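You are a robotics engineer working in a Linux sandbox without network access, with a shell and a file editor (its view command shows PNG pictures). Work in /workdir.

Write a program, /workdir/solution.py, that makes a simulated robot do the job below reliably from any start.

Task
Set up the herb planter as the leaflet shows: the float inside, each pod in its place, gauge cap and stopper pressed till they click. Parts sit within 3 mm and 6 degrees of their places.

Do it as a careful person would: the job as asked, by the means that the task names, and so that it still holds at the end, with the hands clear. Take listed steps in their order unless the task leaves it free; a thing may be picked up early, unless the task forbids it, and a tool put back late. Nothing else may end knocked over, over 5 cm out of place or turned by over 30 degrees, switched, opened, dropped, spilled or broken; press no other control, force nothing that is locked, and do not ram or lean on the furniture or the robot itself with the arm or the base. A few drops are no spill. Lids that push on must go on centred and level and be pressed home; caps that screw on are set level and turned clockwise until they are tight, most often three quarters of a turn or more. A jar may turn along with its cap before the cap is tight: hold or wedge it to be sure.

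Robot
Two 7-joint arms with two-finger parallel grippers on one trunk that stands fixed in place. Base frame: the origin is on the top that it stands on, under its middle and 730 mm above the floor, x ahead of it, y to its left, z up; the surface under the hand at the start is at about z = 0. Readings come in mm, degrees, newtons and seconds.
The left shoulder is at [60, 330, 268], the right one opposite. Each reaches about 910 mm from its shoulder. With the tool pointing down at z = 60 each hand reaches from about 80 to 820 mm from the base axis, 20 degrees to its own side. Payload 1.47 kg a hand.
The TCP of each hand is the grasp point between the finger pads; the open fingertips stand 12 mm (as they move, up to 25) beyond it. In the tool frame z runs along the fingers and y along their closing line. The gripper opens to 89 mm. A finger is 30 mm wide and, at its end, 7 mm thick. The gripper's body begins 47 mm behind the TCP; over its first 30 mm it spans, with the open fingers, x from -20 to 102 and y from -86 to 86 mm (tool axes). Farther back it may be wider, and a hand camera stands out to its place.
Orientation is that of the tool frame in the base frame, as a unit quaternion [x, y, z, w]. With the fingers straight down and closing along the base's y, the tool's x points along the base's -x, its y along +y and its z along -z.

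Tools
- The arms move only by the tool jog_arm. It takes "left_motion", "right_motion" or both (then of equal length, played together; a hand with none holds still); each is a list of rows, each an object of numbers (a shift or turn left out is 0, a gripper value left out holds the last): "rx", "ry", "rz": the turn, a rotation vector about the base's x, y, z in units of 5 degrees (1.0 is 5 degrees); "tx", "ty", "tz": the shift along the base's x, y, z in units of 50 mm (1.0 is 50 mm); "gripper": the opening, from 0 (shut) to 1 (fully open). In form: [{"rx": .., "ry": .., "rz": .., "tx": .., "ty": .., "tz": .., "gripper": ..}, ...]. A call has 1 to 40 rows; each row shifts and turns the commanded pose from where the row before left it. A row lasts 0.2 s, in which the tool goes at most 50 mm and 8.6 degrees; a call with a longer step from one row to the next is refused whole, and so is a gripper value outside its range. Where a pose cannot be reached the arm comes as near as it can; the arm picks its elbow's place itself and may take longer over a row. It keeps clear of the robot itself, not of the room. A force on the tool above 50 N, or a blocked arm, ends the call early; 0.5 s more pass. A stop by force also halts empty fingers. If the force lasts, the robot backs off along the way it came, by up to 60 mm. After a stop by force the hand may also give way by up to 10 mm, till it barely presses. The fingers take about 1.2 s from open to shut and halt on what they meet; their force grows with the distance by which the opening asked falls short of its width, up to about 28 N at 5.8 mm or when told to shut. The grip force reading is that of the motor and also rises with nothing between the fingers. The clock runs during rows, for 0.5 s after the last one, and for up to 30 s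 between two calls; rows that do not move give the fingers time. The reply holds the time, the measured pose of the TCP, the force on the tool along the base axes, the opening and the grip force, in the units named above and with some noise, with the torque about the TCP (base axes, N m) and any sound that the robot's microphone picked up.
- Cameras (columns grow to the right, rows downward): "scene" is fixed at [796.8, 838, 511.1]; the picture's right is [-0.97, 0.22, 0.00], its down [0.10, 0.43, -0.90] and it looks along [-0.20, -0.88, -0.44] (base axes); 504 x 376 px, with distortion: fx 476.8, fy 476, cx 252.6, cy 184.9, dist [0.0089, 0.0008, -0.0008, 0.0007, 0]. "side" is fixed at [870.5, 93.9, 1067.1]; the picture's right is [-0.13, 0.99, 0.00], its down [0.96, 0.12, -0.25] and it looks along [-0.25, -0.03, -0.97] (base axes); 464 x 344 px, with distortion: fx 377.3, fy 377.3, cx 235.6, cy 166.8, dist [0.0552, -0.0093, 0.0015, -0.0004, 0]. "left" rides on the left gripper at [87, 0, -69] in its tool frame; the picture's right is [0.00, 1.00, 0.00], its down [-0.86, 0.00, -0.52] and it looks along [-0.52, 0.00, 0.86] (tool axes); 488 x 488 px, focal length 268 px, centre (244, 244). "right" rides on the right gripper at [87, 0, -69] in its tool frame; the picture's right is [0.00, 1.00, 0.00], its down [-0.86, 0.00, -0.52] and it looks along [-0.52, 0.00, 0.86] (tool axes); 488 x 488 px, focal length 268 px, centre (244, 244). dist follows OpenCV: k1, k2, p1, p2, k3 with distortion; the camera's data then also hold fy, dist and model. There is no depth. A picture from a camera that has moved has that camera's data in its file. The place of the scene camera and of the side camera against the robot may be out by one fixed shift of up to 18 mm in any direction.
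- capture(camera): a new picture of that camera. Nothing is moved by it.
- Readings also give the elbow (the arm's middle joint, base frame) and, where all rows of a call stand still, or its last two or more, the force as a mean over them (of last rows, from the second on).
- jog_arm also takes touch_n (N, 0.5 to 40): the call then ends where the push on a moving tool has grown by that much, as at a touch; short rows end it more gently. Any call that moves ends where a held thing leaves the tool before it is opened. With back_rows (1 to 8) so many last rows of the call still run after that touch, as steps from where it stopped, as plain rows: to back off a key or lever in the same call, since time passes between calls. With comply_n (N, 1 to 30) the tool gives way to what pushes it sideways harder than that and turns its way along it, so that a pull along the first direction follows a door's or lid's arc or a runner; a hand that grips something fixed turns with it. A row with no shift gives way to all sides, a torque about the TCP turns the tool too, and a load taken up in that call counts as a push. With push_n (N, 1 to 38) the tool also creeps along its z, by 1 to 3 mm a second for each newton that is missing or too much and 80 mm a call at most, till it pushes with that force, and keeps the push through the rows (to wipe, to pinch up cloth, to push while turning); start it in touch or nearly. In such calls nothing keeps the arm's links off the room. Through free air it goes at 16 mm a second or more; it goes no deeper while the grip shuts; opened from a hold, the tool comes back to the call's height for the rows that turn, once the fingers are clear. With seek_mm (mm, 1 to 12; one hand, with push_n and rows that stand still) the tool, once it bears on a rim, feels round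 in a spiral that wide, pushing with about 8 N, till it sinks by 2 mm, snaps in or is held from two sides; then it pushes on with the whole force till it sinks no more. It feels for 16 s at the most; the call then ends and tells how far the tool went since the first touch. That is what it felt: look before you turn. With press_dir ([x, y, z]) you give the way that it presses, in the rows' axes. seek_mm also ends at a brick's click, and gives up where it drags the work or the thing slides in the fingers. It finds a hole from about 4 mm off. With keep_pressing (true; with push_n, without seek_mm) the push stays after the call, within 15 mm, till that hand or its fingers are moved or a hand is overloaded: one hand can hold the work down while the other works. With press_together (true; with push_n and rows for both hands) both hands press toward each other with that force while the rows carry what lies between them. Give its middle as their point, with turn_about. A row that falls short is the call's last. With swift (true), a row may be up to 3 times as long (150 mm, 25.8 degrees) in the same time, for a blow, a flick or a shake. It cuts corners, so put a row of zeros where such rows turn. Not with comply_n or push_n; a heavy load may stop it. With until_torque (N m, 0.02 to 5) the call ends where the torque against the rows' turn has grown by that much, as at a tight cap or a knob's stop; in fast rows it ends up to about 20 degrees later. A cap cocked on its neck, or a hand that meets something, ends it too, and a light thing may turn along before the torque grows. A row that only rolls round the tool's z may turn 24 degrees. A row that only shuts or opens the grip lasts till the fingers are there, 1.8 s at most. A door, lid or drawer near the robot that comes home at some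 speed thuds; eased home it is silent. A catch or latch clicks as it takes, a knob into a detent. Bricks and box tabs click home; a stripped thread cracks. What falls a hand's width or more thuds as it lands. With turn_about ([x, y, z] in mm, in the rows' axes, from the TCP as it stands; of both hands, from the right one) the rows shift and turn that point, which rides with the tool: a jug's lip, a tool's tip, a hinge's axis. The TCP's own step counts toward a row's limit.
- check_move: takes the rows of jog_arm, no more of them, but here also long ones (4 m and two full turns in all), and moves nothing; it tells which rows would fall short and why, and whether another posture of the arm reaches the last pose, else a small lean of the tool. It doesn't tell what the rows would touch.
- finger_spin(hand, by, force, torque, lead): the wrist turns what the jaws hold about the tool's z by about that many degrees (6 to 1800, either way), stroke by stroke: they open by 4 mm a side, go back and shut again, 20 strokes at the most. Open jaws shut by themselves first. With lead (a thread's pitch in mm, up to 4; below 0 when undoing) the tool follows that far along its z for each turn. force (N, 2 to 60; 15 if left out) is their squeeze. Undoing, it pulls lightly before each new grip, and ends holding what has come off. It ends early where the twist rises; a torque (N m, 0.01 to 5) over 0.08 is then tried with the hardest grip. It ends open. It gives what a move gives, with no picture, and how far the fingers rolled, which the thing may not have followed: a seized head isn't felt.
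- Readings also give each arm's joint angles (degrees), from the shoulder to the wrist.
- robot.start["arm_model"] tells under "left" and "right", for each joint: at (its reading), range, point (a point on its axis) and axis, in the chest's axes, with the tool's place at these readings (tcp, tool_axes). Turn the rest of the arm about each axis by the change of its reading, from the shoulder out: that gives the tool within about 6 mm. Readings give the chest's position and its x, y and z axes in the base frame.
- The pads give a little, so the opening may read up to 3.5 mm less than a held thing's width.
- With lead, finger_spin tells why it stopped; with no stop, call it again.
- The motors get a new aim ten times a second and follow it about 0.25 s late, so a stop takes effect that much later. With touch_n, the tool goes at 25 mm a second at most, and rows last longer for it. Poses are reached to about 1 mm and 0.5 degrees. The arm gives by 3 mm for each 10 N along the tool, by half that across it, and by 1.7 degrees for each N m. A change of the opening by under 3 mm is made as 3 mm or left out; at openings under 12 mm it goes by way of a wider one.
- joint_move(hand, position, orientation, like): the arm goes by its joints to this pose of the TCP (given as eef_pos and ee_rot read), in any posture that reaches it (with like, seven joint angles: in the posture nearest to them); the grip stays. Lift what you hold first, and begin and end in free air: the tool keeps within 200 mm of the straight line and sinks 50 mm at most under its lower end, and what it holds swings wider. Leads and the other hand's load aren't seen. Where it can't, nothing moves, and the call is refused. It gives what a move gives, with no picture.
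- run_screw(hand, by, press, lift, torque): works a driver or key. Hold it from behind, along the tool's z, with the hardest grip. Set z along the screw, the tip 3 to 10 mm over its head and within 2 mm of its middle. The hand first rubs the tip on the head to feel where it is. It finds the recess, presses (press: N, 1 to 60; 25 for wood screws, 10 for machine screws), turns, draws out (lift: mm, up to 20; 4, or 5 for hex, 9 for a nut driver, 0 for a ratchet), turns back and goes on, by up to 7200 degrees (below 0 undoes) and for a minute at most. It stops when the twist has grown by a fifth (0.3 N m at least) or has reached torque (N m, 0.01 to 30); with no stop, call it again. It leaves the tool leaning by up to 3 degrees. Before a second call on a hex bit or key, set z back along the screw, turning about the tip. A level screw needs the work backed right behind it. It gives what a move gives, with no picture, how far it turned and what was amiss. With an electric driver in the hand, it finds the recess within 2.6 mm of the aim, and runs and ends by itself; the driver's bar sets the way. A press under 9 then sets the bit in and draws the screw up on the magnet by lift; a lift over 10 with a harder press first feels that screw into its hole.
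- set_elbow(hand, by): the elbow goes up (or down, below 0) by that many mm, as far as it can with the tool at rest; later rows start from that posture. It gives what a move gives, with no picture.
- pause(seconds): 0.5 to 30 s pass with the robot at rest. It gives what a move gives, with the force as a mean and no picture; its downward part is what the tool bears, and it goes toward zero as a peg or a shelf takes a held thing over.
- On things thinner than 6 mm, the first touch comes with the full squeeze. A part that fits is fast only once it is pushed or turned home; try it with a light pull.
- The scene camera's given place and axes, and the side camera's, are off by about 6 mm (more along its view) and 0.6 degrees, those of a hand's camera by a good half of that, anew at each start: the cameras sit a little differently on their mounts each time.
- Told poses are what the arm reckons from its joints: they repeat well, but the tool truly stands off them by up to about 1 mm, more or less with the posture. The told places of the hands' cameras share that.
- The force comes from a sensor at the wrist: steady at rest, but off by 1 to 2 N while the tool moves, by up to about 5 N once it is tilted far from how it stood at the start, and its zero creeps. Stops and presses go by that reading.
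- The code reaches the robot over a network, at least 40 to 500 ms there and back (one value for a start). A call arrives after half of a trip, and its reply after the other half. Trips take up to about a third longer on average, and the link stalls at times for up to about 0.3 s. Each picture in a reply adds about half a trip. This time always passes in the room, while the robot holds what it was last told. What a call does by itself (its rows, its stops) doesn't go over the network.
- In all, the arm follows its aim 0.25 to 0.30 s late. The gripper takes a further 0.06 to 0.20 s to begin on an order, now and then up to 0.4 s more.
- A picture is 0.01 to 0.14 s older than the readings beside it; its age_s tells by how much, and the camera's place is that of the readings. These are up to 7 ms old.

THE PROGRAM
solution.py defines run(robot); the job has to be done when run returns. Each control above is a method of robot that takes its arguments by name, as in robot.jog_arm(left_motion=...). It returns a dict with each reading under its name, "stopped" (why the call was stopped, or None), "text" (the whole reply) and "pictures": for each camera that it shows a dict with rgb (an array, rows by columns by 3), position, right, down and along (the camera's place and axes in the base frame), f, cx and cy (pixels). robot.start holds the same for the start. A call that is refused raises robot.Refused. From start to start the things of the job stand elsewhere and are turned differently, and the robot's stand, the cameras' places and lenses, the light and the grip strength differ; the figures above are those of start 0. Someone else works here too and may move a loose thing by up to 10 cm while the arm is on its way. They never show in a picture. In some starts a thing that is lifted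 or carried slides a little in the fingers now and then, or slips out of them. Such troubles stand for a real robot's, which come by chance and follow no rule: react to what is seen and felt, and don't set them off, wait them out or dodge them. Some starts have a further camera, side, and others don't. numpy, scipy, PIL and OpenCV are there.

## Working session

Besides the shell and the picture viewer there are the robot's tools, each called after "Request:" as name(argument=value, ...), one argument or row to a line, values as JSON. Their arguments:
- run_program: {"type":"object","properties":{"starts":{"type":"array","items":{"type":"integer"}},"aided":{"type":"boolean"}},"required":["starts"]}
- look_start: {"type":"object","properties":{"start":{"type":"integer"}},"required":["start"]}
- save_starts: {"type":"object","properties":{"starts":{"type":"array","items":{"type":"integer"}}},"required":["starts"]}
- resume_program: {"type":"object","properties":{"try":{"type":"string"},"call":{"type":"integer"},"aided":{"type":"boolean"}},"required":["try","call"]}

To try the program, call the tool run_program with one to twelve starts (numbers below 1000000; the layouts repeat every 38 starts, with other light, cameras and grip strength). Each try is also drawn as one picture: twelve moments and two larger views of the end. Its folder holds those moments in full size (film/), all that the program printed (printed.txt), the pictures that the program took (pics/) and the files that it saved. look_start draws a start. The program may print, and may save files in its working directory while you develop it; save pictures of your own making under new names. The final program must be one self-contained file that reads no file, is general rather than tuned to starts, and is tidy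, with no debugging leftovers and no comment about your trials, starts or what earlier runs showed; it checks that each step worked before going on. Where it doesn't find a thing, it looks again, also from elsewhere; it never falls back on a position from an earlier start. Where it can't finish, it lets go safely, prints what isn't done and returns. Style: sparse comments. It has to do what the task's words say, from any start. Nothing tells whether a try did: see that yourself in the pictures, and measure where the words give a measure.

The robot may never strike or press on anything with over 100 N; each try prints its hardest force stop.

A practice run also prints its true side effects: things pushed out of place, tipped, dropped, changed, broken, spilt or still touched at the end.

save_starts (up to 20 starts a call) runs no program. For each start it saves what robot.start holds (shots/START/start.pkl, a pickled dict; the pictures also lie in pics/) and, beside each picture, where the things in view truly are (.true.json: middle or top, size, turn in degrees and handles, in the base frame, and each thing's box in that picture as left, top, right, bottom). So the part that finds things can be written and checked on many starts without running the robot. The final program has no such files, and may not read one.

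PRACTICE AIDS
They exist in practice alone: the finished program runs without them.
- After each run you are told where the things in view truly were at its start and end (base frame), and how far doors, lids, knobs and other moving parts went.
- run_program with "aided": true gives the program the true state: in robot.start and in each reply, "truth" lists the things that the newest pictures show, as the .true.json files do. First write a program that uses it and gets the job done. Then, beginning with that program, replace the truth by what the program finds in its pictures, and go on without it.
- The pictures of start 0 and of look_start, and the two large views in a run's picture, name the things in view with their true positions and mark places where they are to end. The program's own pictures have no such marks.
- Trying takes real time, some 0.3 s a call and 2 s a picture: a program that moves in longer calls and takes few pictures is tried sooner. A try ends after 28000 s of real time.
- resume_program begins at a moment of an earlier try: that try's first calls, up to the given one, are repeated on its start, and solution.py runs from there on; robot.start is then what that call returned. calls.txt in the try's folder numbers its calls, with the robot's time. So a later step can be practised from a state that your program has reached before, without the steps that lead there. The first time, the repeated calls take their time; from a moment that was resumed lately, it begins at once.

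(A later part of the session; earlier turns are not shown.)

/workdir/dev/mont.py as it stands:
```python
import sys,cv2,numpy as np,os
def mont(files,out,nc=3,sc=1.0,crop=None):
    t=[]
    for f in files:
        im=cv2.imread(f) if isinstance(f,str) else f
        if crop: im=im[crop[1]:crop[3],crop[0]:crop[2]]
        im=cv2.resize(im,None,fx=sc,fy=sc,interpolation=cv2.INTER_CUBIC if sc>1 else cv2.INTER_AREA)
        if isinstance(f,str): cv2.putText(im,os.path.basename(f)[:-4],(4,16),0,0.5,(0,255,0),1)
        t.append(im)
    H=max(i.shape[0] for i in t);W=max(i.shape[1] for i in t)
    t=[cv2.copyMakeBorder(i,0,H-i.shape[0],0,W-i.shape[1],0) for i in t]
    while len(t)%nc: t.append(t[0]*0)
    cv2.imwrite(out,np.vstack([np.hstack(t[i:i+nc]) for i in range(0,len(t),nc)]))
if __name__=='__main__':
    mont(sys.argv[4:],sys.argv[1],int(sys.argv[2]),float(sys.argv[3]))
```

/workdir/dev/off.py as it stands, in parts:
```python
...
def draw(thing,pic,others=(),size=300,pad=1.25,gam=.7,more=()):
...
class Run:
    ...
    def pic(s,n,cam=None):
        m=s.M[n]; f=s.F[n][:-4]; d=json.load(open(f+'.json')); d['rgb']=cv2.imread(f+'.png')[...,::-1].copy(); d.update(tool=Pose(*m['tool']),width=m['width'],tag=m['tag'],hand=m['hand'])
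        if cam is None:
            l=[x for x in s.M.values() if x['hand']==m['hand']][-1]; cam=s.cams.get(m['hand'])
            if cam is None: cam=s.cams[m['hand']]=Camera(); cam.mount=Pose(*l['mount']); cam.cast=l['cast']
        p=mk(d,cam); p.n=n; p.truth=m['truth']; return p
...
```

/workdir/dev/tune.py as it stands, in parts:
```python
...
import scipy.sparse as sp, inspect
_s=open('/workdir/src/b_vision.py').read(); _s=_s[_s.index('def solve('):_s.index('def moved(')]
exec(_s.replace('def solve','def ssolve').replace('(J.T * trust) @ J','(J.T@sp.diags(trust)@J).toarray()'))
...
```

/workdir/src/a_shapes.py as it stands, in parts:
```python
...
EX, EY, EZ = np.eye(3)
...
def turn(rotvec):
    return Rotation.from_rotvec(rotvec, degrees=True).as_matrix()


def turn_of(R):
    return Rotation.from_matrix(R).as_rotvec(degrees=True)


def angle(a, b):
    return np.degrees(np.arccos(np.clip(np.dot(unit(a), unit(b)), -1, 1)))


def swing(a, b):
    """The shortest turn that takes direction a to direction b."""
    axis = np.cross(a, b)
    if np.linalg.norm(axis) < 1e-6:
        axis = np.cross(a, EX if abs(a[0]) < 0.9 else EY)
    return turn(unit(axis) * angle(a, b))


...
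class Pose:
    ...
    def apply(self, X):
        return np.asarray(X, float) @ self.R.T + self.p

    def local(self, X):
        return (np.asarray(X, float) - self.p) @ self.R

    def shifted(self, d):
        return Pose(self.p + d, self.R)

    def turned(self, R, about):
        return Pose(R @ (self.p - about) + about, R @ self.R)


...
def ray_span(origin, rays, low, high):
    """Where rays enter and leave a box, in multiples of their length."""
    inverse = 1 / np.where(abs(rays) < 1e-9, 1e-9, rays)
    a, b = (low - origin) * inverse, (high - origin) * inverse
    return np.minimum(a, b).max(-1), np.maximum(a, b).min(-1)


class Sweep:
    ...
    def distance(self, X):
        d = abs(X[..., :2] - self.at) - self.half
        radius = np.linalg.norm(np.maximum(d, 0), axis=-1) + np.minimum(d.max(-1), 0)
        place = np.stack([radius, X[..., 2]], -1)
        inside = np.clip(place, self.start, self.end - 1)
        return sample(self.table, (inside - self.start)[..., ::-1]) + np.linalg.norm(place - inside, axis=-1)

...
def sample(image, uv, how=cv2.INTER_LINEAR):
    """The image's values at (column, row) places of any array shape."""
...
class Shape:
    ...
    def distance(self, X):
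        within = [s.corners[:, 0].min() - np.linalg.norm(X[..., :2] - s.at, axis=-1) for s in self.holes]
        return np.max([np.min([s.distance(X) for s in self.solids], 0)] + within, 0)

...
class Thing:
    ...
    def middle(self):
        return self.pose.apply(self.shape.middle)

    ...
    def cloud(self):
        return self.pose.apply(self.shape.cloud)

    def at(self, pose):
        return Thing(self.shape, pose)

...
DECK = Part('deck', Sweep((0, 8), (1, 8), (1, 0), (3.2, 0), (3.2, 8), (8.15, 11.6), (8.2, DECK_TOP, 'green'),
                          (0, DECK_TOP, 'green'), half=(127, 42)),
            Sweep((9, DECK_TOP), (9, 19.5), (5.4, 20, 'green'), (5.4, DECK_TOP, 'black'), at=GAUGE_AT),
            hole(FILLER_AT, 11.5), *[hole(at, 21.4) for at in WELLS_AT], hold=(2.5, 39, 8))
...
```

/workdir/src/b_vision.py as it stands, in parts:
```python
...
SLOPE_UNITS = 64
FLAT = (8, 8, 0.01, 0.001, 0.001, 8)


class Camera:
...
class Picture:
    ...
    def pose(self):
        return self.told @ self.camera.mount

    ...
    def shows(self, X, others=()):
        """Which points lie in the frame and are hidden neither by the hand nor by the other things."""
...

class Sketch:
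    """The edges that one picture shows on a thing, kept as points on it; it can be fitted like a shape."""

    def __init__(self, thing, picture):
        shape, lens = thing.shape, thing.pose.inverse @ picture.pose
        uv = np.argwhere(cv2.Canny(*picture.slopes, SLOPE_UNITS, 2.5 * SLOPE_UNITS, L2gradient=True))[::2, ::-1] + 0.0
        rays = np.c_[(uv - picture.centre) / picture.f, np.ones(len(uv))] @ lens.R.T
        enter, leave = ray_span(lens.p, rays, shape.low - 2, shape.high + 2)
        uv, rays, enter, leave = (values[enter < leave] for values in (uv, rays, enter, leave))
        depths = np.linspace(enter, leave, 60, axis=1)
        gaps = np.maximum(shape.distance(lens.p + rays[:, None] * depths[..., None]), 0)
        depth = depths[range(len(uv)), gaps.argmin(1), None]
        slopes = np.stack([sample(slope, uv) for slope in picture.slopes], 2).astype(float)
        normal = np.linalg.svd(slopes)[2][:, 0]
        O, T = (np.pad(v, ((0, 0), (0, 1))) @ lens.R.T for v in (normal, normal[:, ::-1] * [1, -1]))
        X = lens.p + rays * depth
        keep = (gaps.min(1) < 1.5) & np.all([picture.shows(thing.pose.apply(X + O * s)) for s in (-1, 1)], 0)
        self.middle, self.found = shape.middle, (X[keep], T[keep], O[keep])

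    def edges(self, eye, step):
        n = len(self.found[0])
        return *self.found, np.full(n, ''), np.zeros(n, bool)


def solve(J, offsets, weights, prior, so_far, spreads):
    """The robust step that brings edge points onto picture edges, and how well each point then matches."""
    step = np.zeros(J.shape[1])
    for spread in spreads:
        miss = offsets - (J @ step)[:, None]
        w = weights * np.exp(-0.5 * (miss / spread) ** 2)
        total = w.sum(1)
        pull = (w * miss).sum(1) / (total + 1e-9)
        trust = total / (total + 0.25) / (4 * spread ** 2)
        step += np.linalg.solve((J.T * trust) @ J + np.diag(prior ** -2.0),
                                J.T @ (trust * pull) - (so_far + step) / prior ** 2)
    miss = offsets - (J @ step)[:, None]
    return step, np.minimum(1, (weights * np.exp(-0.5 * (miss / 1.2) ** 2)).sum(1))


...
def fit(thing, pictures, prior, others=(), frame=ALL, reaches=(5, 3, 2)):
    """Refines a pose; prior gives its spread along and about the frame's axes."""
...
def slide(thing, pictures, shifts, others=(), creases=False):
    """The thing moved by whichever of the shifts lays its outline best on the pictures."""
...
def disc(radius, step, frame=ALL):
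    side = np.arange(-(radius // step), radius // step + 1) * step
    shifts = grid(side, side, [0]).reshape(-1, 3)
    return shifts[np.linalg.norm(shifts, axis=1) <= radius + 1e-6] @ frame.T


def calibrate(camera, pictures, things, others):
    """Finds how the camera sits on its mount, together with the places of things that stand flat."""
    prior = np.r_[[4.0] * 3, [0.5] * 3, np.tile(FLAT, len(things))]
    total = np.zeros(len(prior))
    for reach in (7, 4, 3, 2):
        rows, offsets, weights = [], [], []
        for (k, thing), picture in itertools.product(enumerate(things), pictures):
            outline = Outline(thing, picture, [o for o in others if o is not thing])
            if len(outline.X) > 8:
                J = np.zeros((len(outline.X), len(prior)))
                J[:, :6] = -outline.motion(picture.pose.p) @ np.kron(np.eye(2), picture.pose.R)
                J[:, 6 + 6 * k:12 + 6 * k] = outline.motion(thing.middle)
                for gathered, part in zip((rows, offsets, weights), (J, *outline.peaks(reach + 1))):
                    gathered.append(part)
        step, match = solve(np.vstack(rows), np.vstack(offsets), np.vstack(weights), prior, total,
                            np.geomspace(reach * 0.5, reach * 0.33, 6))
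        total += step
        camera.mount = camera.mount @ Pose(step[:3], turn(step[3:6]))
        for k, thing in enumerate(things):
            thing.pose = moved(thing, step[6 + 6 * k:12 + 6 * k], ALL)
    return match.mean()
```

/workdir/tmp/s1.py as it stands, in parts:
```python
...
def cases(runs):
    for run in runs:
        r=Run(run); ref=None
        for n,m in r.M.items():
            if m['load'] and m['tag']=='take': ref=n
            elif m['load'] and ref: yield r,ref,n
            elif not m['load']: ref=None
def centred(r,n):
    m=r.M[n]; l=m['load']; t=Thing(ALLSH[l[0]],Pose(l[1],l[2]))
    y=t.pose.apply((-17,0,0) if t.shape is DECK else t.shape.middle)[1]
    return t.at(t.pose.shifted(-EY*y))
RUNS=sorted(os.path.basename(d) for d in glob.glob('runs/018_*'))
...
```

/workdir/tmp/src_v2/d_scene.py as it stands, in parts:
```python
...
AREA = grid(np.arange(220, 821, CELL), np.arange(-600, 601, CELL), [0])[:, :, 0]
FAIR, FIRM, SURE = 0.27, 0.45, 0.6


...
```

```bash
cd /workdir && python - <<'E'
import re
s=open('src/b_vision.py').read()
a=s.index('class Sketch:'); b=s.index('def solve(')
new='''class Sketch:
    """The clearest edges that one picture shows on a thing, kept as points on it; it can be fitted like a shape."""

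    def __init__(self, thing, picture):
        shape, lens = thing.shape, thing.pose.inverse @ picture.pose
        ridges = cv2.Canny(*picture.slopes, 1.5 * SLOPE_UNITS, 3 * SLOPE_UNITS, L2gradient=True)
        uv = np.argwhere(ridges)[::2, ::-1].astype(float)
        rays = np.c_[(uv - picture.centre) / picture.f, np.ones(len(uv))] @ lens.R.T
        enter, leave = ray_span(lens.p, rays, shape.low - 2, shape.high + 2)
        uv, rays, enter, leave = (values[enter < leave] for values in (uv, rays, enter, leave))
        depths = np.linspace(enter, leave, 60, axis=1)
        gaps = np.maximum(shape.distance(lens.p + rays[:, None] * depths[..., None]), 0)
        X = lens.p + rays * depths[range(len(uv)), gaps.argmin(1), None]
        _, strengths, directions = np.linalg.svd(np.stack([sample(slope, uv) for slope in picture.slopes], 2))
        normal = directions[:, 0]
        O, T = (np.pad(v, ((0, 0), (0, 1))) @ lens.R.T for v in (normal, normal[:, ::-1] * [1, -1]))
        clearness = (strengths[:, 0] - strengths[:, 1]) / SLOPE_UNITS / (sample(picture.level, uv) + 20.0)
        clearness *= (gaps.min(1) < 1.5) & np.all([picture.shows(thing.pose.apply(X + O * s)) for s in (-1, 1)], 0)
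        keep = np.argsort(-clearness)[:min(400, (clearness > 0.04).sum())]
        self.middle, self.found = shape.middle, (X[keep], T[keep], O[keep])

    def edges(self, eye, step):
        n = len(self.found[0])
        return *self.found, np.full(n, ''), np.zeros(n, bool)


'''
open('src/b_vision.py','w').write(s[:a]+new+s[b:])
E
python tmp/s1.py
```

```text
float 16 q [0.39 0.42 0.51] d [0.75 1.82 2.4 ] n [196.  217.5]
deck 42 q [0.61 0.78 0.83] d [0.64 1.07 1.91] n [400. 400.]
gauge cap 30 q [0.36 0.41 0.53] d [0.72 1.71 4.42] n [291. 400.]
stopper 16 q [0.45 0.48 0.61] d [0.51 0.89 0.98] n [233. 269.]
net pot 48 q [0.54 0.63 0.72] d [0.44 0.75 1.14] n [334. 400.]
basil pod 16 q [0.38 0.52 0.69] d [0.68 1.29 6.1 ] n [400. 400.]
mint pod 21 q [0.41 0.5  0.73] d [0.54 0.97 3.64] n [400. 400.]
thyme pod 17 q [0.7  0.7  0.76] d [0.35 0.76 0.81] n [400. 400.]
dome 53 q [0.56 0.66 0.71] d [0.6  0.97 2.6 ] n [400. 400.]
```

View /workdir/tmp/a.png

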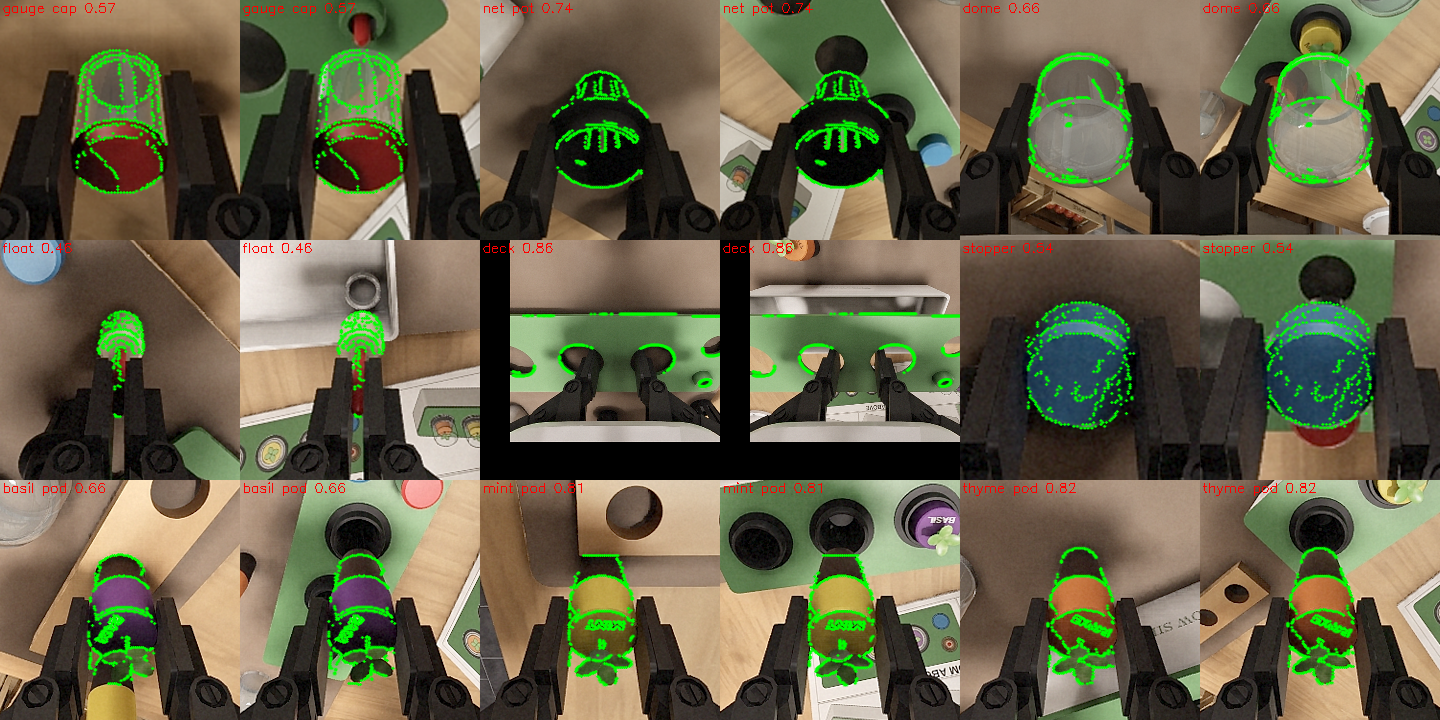

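```bash
cd /workdir && python - <<'E'
s=open('src/b_vision.py').read()
a=s.index('def calibrate(')
new='''def follow(thing, picture):
    """Where a held thing has slid to, in the plane of the finger pads."""
    tool, starts = picture.tool, [thing]
    firm = fit(thing, [picture], (0.3, 0.3, 0.3, 0.1, 0.3, 0.1), frame=tool.R, reaches=(2,))
    if firm.quality < SURE:
        shifts = disc(15, 1.5, tool.R[:, [0, 2, 1]])
        pitched = [thing.at(thing.pose.turned(turn(tool.R[:, 1] * pitch), tool.apply(EZ * 15)))
                   for pitch in range(-30, 31, 6)]
        starts += sorted((slide(guess, [picture], shifts) for guess in pitched), key=lambda t: -t.quality)[:3]
    slid = max((fit(start, [picture], (2, 0.3, 3, 0.1, 4, 0.1), frame=tool.R, reaches=(3, 2, 1.5)) for start in starts),
               key=lambda t: t.quality)
    return slid if slid.quality > max(FAIR, 1.15 * firm.quality) else Thing(thing.shape, thing.pose, firm.quality)


'''
s=s[:a]+new+s[a:]
s=s.replace("FLAT = (8, 8, 0.01, 0.001, 0.001, 8)\n","FLAT = (8, 8, 0.01, 0.001, 0.001, 8)\nFAIR, FIRM, SURE = 0.27, 0.45, 0.6\n")
open('src/b_vision.py','w').write(s)
s=open('src/d_scene.py').read()
s=s.replace("FAIR, FIRM, SURE = 0.27, 0.45, 0.6\n","")
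open('src/d_scene.py','w').write(s)
E
cat > tmp/s2.py <<'E'
exec(open('tmp/s1.py').read().split("if __name__")[0])
import collections; S=collections.defaultdict(list); I=[]; rng=np.random.default_rng(0); t0=time.time()
for r,ref,n in cases(RUNS):
    L=centred(r,ref); p0,p=r.pic(ref),r.pic(n); sk=Sketch(L.at(p0.tool@L.pose),p0); t=Thing(sk,p.tool@L.pose)
    f=follow(t,p); dd=lambda a,b:np.linalg.norm((L.at(a.pose).cloud-L.at(b.pose).cloud)[np.argsort(L.shape.cloud[:,2])[:30]].mean(0)[:2])
    d=np.linalg.norm(L.at(f.pose).cloud-L.at(t.pose).cloud,axis=1).max()
    if d>0:
        print(r.dir[-8:],ref,n,L.shape.name,'q%.2f'%f.quality,p.tool.local(f.middle)-p.tool.local(t.middle),turn_of(f.pose.R@t.pose.R.T)@p.tool.R)
        sk.size=L.shape.size*(.6 if L.shape is DECK else 1); sk.name=L.shape.name
        I+=[draw(Thing(sk,p0.tool@L.pose),p0,size=240,pad=1.4),draw(t,p,size=240,pad=1.4),draw(f,p,size=240,pad=1.4)]
    sh=rng.uniform(-1,1,3)*(3,0,6)*rng.choice([.4,1]); pit=rng.uniform(-1,1)*rng.choice([2,10])
    g=t.at(t.pose.turned(turn(p.tool.R[:,1]*pit),p.tool.apply(EZ*15)).shifted(p.tool.R@sh)); h=follow(g,p)
    S[L.shape.name].append((f.quality,dd(g,f),dd(h,f),abs(h.middle[2]-f.middle[2]),angle(h.pose.axis,f.pose.axis)))
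for k,v in S.items(): v=np.array(v); print(k,len(v),'q',np.percentile(v[:,0],[0,10,50]),*[(nm,np.percentile(v[:,i+1],[50,90,100])) for i,nm in enumerate(('xy0','xy','z','ang'))])
print(time.time()-t0); mont(I[:36],'tmp/a.png',6)
E
python tmp/s2.py | sed 's/array//g'
```

```text
start114 368 373 basil pod q0.67 [-0.49 -0.2   4.57] [-0.07 -0.38 -0.03]
start114 403 406 mint pod q0.70 [ 0.76 -0.25  2.15] [-0.19  0.22  0.03]
start114 403 408 mint pod q0.71 [0.49 0.26 2.23] [-0.2   0.42  0.05]
start115 159 162 gauge cap q0.48 [ 7.15  0.02 -0.45] [ 0.02  4.67 -0.04]
start119 65 70 float q0.59 [ 1.92 -0.28  2.01] [ -0.01 -23.    -0.01]
start119 411 414 basil pod q0.82 [-0.64  0.04 -0.45] [ 0.05  0.08 -0.01]
start119 411 416 basil pod q0.80 [-0.99 -0.38 -0.24] [ 0.01  0.06 -0.  ]
start119 467 470 mint pod q0.63 [0.04 1.37 0.09] [-0.03  0.42  0.05]
start130 534 537 dome q0.75 [-0.09 -1.26 -0.16] [ 0.02  0.01 -0.02]
start130 605 610 dome q0.75 [ 0.43 -1.06 -0.69] [ 0.05 -0.07 -0.04]
float 16 q [0.41 0.43 0.5 ] ('xy0', ([ 2.83, 12.68, 14.55])) ('xy', ([ 0.98, 10.64, 13.08])) ('z', ([1.72, 2.69, 3.59])) ('ang', ([ 0.86, 13.08, 24.03]))
deck 42 q [0.7  0.79 0.83] ('xy0', ([0.91, 2.17, 3.11])) ('xy', ([0.63, 0.95, 2.12])) ('z', ([0.34, 1.37, 3.81])) ('ang', ([0.24, 1.39, 6.48]))
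gauge cap 30 q [0.37 0.43 0.53] ('xy0', ([ 1.27,  2.92, 10.81])) ('xy', ([0.72, 2.25, 3.32])) ('z', ([0.57, 2.64, 5.72])) ('ang', ([0.67, 3.  , 4.24]))
stopper 16 q [0.45 0.49 0.62] ('xy0', ([1.27, 2.19, 2.55])) ('xy', ([0.47, 1.61, 1.93])) ('z', ([0.36, 1.58, 4.62])) ('ang', ([0.26, 2.17, 4.29]))
net pot 48 q [0.54 0.63 0.72] ('xy0', ([ 1.56,  6.89, 10.85])) ('xy', ([0.39, 1.15, 2.32])) ('z', ([0.25, 1.03, 2.07])) ('ang', ([0.16, 1.32, 2.22]))
basil pod 16 q [0.55 0.6  0.68] ('xy0', ([ 2.39, 10.91, 11.96])) ('xy', ([0.47, 1.04, 1.3 ])) ('z', ([0.16, 0.44, 1.45])) ('ang', ([0.15, 1.  , 1.83]))
mint pod 21 q [0.5  0.63 0.72] ('xy0', ([ 2.02,  7.28, 10.48])) ('xy', ([0.43, 1.09, 1.85])) ('z', ([0.14, 0.61, 2.12])) ('ang', ([0.17, 0.36, 1.47]))
thyme pod 17 q [0.66 0.69 0.76] ('xy0', ([2.09, 7.57, 9.35])) ('xy', ([0.31, 0.47, 0.55])) ('z', ([0.21, 0.64, 2.13])) ('ang', ([0.17, 0.94, 1.41]))
dome 53 q [0.58 0.66 0.71] ('xy0', ([1.31, 3.1 , 6.18])) ('xy', ([0.43, 1.06, 2.29])) ('z', ([0.26, 0.93, 4.97])) ('ang', ([0.2 , 1.  , 6.26]))
120.14878940582275
```

View /workdir/tmp/a.png

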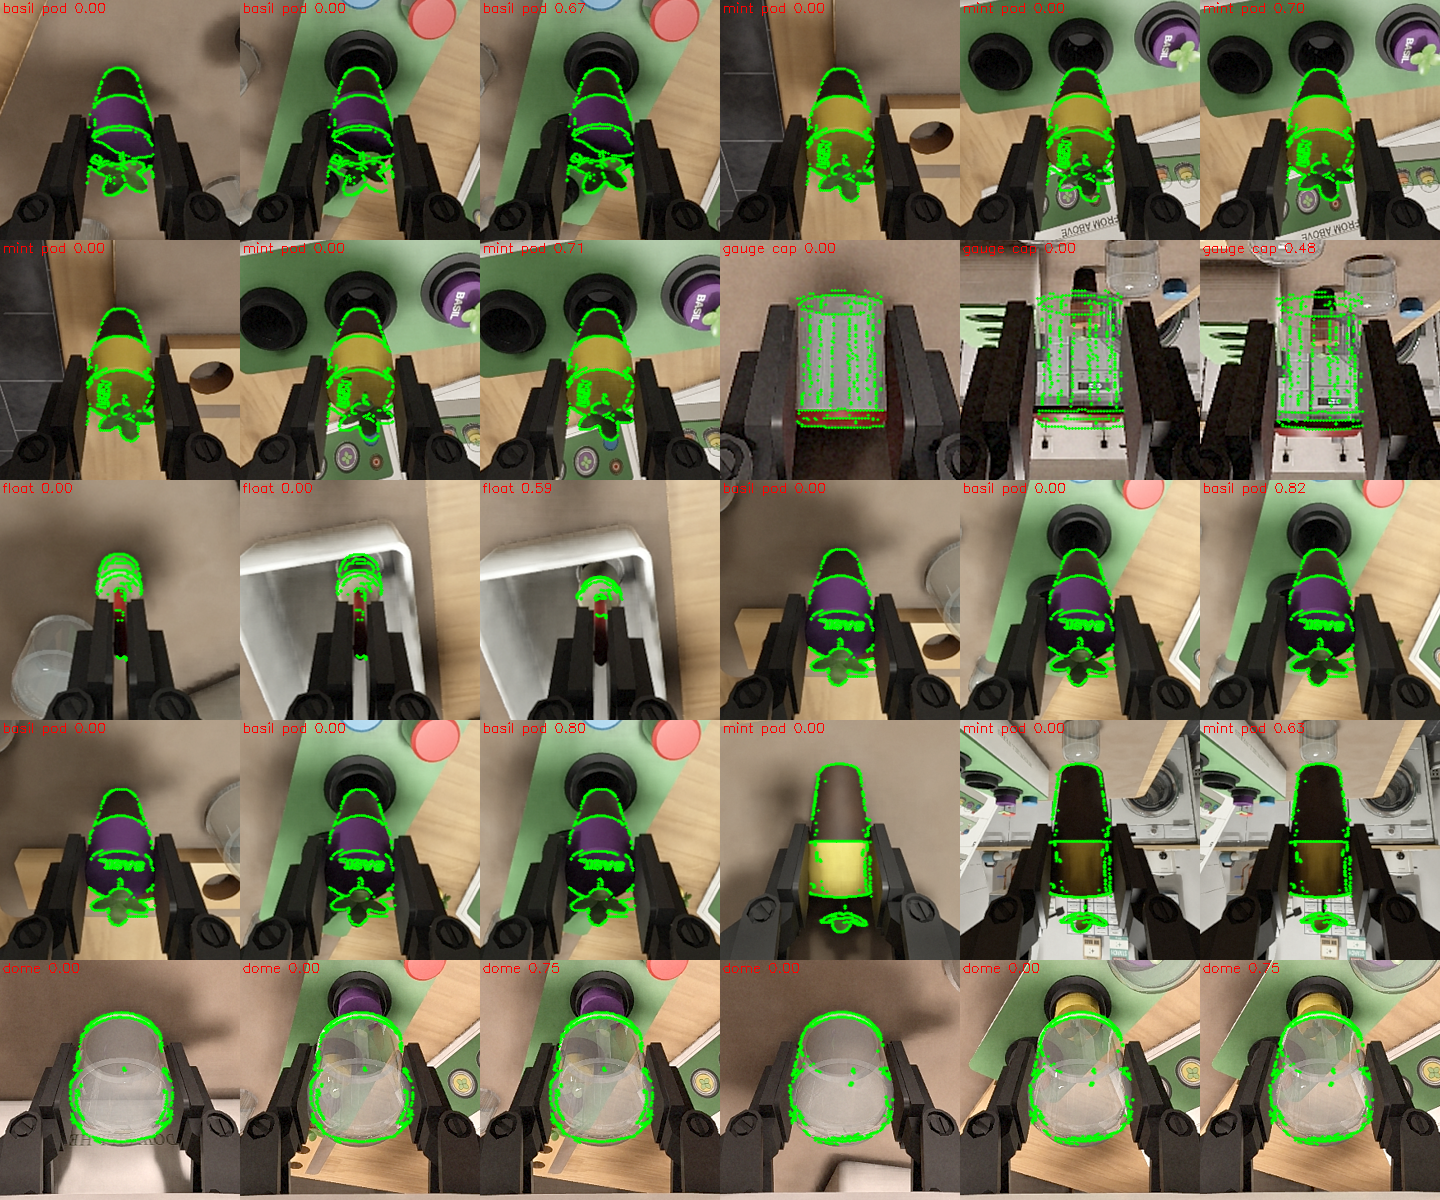

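```bash
cd /workdir && cat > tmp/z.py <<'E'
exec(open('dev/off.py').read())
I=[]
for run,ns in (('018_start119',(65,68,70)),('018_start115',(159,162))):
    r=Run(run)
    for n in ns:
        p=r.pic(n); im=cv2.resize(p.rgb[230:420,150:340,::-1],None,fx=2,fy=2,interpolation=cv2.INTER_CUBIC); im=(255*(im/255)**.7).astype('u1'); I.append(im)
mont(I,'tmp/a.png',3)
E
python tmp/z.py; grep -n -A14 "step 0" runs/018_start119/trace.txt | head -30; grep -n -A9 "step 2" runs/018_start115/trace.txt | head -20
```

```text
19:  51 == step 0 float t=81 real 273 cpu 62
20-  55 take float@[665.8  28.8  48. ] t0 q0.74 err[ 0.8 -0.2 -0. ] left lean 8->8 twist -4->-59 gap 20 
21-  66     held w5.9 [ 0.4  0.1 -0.5] q [26. 40. -0. 81.  1. 50. -5.]
22-  68     load q0.36 d [-0.  -0.2 -2.1] turn [ 0. -0.  0.] err[-0.3 -0.9  2.2]
23-  68     planter q0.59 d [0.3 0.1 0. ] -0.02 err[ 0.9 -0.   0.
24-  70     load q0.35 d [ 0.  -0.1 -0.4] turn [ 0. -0.  0.] err[-0.1 -0.3  2.4]
25-  70     planter q0.60 d [-0.2  0.4  0. ] -0.03 err[0.7 0.4 0.
26-  72     jog_arm {'touch_n': 4} [-0.  -0.   2.7] F [ 0.  -0.3  0.5] w5.9 stopped in row 11 (left hand): touch 
27-  72     let go [ 0.4 -0.5  2.7] tilt 0.4
28-  81     planter q0.81 d [-0.4 -0.7 -0. ] 0.15 err[ 0.3 -0.3 -0.
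29-  81     confirm q0.58 [ 0.5  0.1 -0. ] tilt 0.0 err[-0.6 -0.4  0. ]
30-  81     confirm q0.58 [ 0.5  0.1 -0.1] tilt 0.3 err[-0.6 -0.4  0. ]
31-  81 == step 1 deck t=166 real 333 cpu 65
32-  85 take deck@[ 645.  -190.6   18. ] t0 q0.80 err[ 0.  -0.6 -0. ] right lean 0->0 twist -12->-42 gap 20 
33-  96     held w37.6 [ 0.4 -0.  -0.1] q [15. 36. -3. 97.  3. 46. 10.]
43: 118 == step 2 gauge cap t=235 real 417 cpu 78
44- 123 take gauge cap@[714.1 127.5  20.7] t90 q0.68 err[-0.9 -0.5 -0.3] left lean 0->0 twist -46->-121 gap 14 to [679.3 251.8  20.6] t90
45- 134     held w25.5 [0.3 0.  0.8] q [ 18.  56.   0.  62.  -0.  62. -46.]
46- 136     load q0.56 d [0.  0.1 0.2] turn [-0.  0.  0.] err[-0.3 -0.1  0. ]
47- 138     jog_arm {'touch_n': 4} [676.4 248.9  35.2] F [-0.3  0.   0.6] w25.5 stopped in row 14 (left hand): touch 
48- 138     let go [689.8 265.8  20.2] tilt 89.7
49: 141 == step 2 gauge cap t=281 real 463 cpu 82
50- 148 take gauge cap@[679.  251.3  20.6] t90 q0.68 err[-1.  -0.7 -0.4] left lean 52->38 twist 59->88 gap 15 to [565. 360.  25.] t0
51- 160     held w25.5 [-0.3  0.1  0. ] q [ 24.  39.  -3. 103. -74.  50. 130.]
52- 162     load q0.48 d [ 0.  -0.   0.9] turn [ 0. -0. -0.] err[ 0.4 -0.8 -0. ]
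53- 164     jog_arm {'touch_n': 4} [564.6 376.9  38.9] F [0.5 0.2 1.7] w25.5 stopped in row 14 (left hand): touch 
54- 164     let go [565.7 360.1   8.2] tilt 0.2
55: 167 == step 2 gauge cap t=334 real 514 cpu 85
56- 174 take gauge cap@[565.  359.8  25. ] t0 q0.37 err[-1.  -1.2 -0. ] left lean 0->0 twist -30->18 gap 20 
57- 185     held w25.5 [ 0.4 -0.3 -1.2] q [ 12.  22. -16. 120.   9.  40. -36.]
58- 187     load q0.49 d [ 0.   0.1 -0. ] turn [ 0. -0. -0.] err[-0.8 -0.5 -0.5]
59- 187     planter q0.73 d [-1.7 -1.3  0. ] -0.03 err[-0.5 -0.7  0.
60- 189     load q0.44 d [ 0.   0.1 -0.2] turn [ 0. -0. -0.] err[-1.4  0.6  0. ]
61- 189     planter q0.75 d [0.  0.1 0. ] -0.02 err[-0.5 -0.6  0.
62- 191     jog_arm {'touch_n': 4} [0.1 0.1 1.5] F [0.2 0.1 0.8] w25.5 stopped in row 16 (left hand): touch 
```

View /workdir/tmp/a.png

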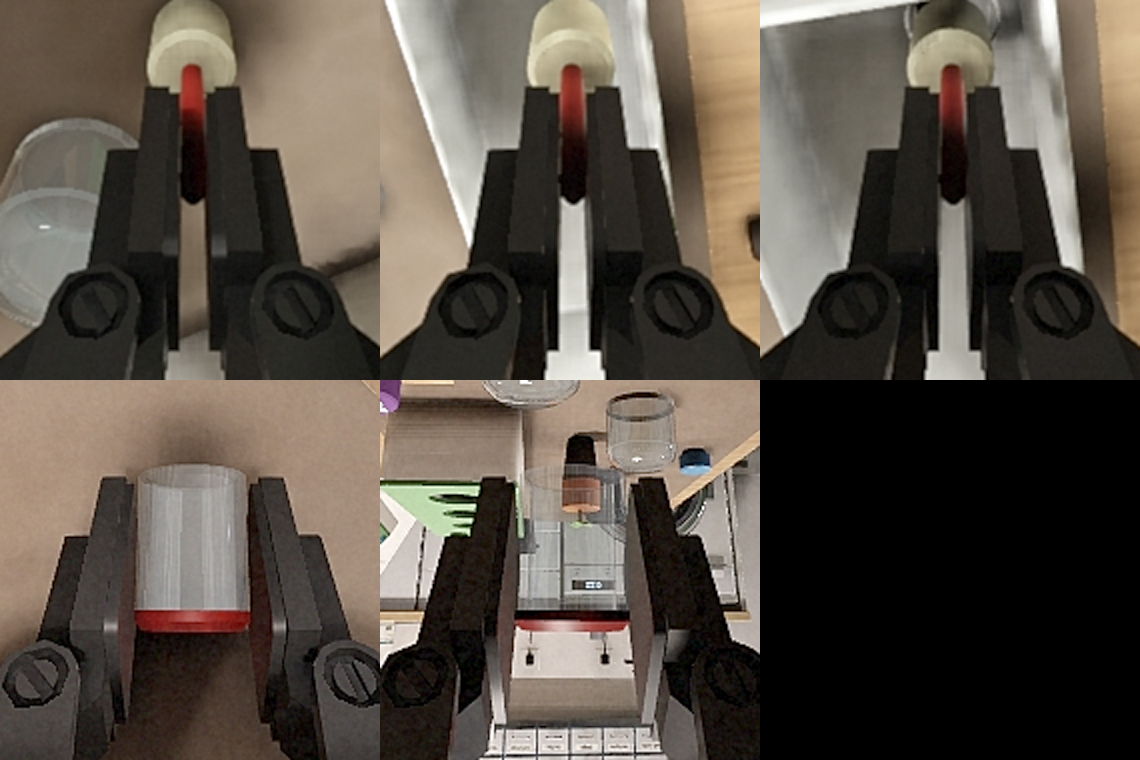

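```bash
cd /workdir && python - <<'E'
s=open('src/b_vision.py').read()
a=s.index('def follow('); b=s.index('def calibrate(')
new='''def follow(thing, picture):
    """Where the sketch of a held thing has slid to; the stranger a move, the clearer it has to be."""
    tool = picture.tool
    frame = swing(tool.axis, tool.R @ (-tool.R[2] * (1, 0, 1))) @ tool.R

    def placed(start, prior, doubt):
        found = fit(start, [picture], prior, frame=frame, reaches=(2.5, 1.5))
        return found.quality * picture.shows(found.pose.apply(thing.shape.points)).mean() / doubt, found

    sunk = slide(thing, [picture], np.outer(np.arange(-1, 18, 0.5), frame[:, 2]))
    options = [placed(thing, (0.1, 0.5, 0.1, 0.1, 0.1, 0.1), 1), placed(sunk, (0.3, 0.5, 2, 0.1, 0.3, 0.1), 1.05)]
    if max(worth for worth, _ in options) < SURE:
        shifts = disc(15, 1.5, frame[:, [0, 2, 1]])
        pitched = [thing.at(thing.pose.turned(turn(frame[:, 1] * pitch), tool.apply(EZ * 15)))
                   for pitch in range(-30, 31, 6)]
        rough = sorted((slide(guess, [picture], shifts) for guess in pitched), key=lambda t: -t.quality)
        options += [placed(start, (2, 0.5, 3, 0.1, 4, 0.1), 1.45) for start in (sunk, *rough[:3])]
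    return max(options, key=lambda option: option[0])[1]


'''
s=s[:a]+new+s[b:]
s=s.replace('''        self.middle, self.found = shape.middle, (X[keep], T[keep], O[keep])

    def edges(self, eye, step):
        n = len(self.found[0])
        return *self.found, np.full(n, ''), np.zeros(n, bool)
''','''        self.middle, self.points, self.directions = shape.middle, X[keep], (T[keep], O[keep])

    def edges(self, eye, step):
        return self.points, *self.directions, np.full(len(self.points), ''), np.zeros(len(self.points), bool)
''')
open('src/b_vision.py','w').write(s)
E
cat > tmp/s2.py <<'E'
exec(open('tmp/s1.py').read().split("if __name__")[0])
import collections; S=collections.defaultdict(list); I=[]; rng=np.random.default_rng(0); t0=time.time()
for r,ref,n in cases(RUNS):
    L=centred(r,ref); p0,p=r.pic(ref),r.pic(n); sk=Sketch(L.at(p0.tool@L.pose),p0); t=Thing(sk,p.tool@L.pose)
    f=follow(t,p); dd=lambda a,b:abs((L.at(a.pose).cloud-L.at(b.pose).cloud)[np.argsort(L.shape.cloud[:,2])[:30]].mean(0)@np.cross(EZ,p.tool.R[:,1]))
    d=np.linalg.norm(((L.at(f.pose).cloud-L.at(t.pose).cloud)@p.tool.R)[:,::2],axis=1).max()
    if d>.8:
        print(r.dir[-8:],ref,n,L.shape.name,'q%.2f'%f.quality,p.tool.local(f.middle)-p.tool.local(t.middle),turn_of(f.pose.R@t.pose.R.T)@p.tool.R)
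    g=t.at(t.pose.shifted(EZ*rng.uniform(1,7))); h=follow(g,p)
    g2=t.at(g.pose.turned(turn(p.tool.R[:,1]*rng.uniform(-15,15)),p.tool.apply(EZ*15))); h2=follow(g2,p)
    S[L.shape.name].append((f.quality,dd(h,f),abs(h.middle[2]-f.middle[2]),dd(h2,f),angle(h2.pose.axis,f.pose.axis)))
for k,v in S.items(): v=np.array(v); print(k,len(v),'q',np.percentile(v[:,0],[0,10,50]),*[(nm,np.percentile(v[:,i+1],[50,90,100])) for i,nm in enumerate(('x','z','x2','ang2'))])
print(time.time()-t0)
E
python tmp/s2.py | sed 's/array//g'
```

```text
start114 229 232 stopper q0.48 [-0.02  0.47  1.07] [ 0.01 -0.04  0.  ]
start114 368 373 basil pod q0.66 [-0.28 -0.21  4.37] [-0.06 -0.28 -0.03]
start114 403 406 mint pod q0.69 [ 0.48 -0.28  2.44] [-0.19  0.2   0.03]
start114 403 408 mint pod q0.70 [0.31 0.26 2.37] [-0.19  0.31  0.04]
start115 159 162 gauge cap q0.47 [2.09 0.   2.52] [ 0.03 -0.02 -0.02]
start119 65 68 float q0.62 [-0.39 -0.26 -1.  ] [-0.01 -0.26 -0.  ]
start119 65 70 float q0.50 [-0.23 -0.27 -1.44] [ 0.03 -0.27 -0.  ]
start119 411 416 basil pod q0.77 [-0.56 -0.4  -0.45] [ 0.02  0.18 -0.  ]
start119 585 651 dome q0.58 [-1.44 -0.05  1.49] [ 0.02 -0.41  0.  ]
start121 65 68 float q0.58 [-0.14  0.42 -1.42] [ 0.02 -0.25  0.  ]
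start121 65 70 float q0.52 [-0.15  0.21 -1.07] [ 0.03 -0.17  0.01]
start121 444 447 gauge cap q0.54 [-0.33  0.39 -0.84] [ 0.   -0.06  0.02]
start121 470 473 gauge cap q0.52 [ 0.92 -0.24  1.03] [-0.01  0.01  0.  ]
start130 95 98 deck q0.80 [-0.14  0.58 -0.7 ] [-0.2  -0.32  0.02]
start130 151 156 deck q0.79 [-0.21  1.09 -0.8 ] [-0.2  -0.23  0.01]
start150 298 302 deck q0.81 [-0.24 -0.67 -0.22] [ 0.18 -0.14 -0.21]
start150 354 360 deck q0.85 [-0.37 -0.25 -0.35] [-0.02 -0.    0.31]
start150 580 584 gauge cap q0.46 [ 2.04 -0.31  2.53] [ 0.   -0.01 -0.01]
start150 953 958 dome q0.72 [-0.16 -0.3  -1.02] [ 0.03  0.02 -0.02]
float 16 q [0.41 0.44 0.51] ('x', ([0.08, 0.2 , 0.62])) ('z', ([0.27, 0.94, 1.67])) ('x2', ([ 0.63, 10.07, 15.62])) ('ang2', ([ 1.15,  9.86, 24.24]))
deck 42 q [0.76 0.79 0.83] ('x', ([0.08, 0.18, 0.35])) ('z', ([0.08, 0.23, 0.42])) ('x2', ([0.12, 0.48, 1.46])) ('ang2', ([0.17, 3.17, 5.09]))
gauge cap 30 q [0.37 0.46 0.53] ('x', ([0.09, 0.2 , 0.25])) ('z', ([0.12, 0.35, 2.05])) ('x2', ([0.6 , 2.93, 3.69])) ('ang2', ([ 3.56, 12.99, 14.83]))
stopper 16 q [0.46 0.5  0.63] ('x', ([0.08, 0.16, 0.22])) ('z', ([0.11, 0.42, 0.68])) ('x2', ([0.51, 2.64, 4.27])) ('ang2', ([ 1.4 ,  9.91, 14.25]))
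net pot 48 q [0.55 0.63 0.72] ('x', ([0.09, 0.22, 0.29])) ('z', ([0.11, 0.31, 0.67])) ('x2', ([0.55, 3.89, 7.21])) ('ang2', ([0.66, 4.23, 7.68]))
basil pod 16 q [0.61 0.64 0.71] ('x', ([0.07, 0.25, 0.3 ])) ('z', ([0.11, 0.22, 0.29])) ('x2', ([0.29, 1.39, 2.28])) ('ang2', ([0.14, 1.41, 2.21]))
mint pod 21 q [0.4  0.6  0.73] ('x', ([0.08, 0.24, 0.46])) ('z', ([0.07, 0.24, 0.7 ])) ('x2', ([0.3 , 4.3 , 9.31])) ('ang2', ([ 0.22,  4.51, 12.79]))
thyme pod 17 q [0.69 0.71 0.76] ('x', ([0.08, 0.23, 0.29])) ('z', ([0.08, 0.5 , 0.97])) ('x2', ([0.17, 2.66, 4.45])) ('ang2', ([0.15, 2.68, 4.07]))
dome 53 q [0.58 0.67 0.71] ('x', ([0.09, 0.24, 0.33])) ('z', ([0.12, 0.35, 9.06])) ('x2', ([0.75, 2.36, 3.09])) ('ang2', ([ 1.7 ,  7.93, 11.46]))
134.38308143615723
```

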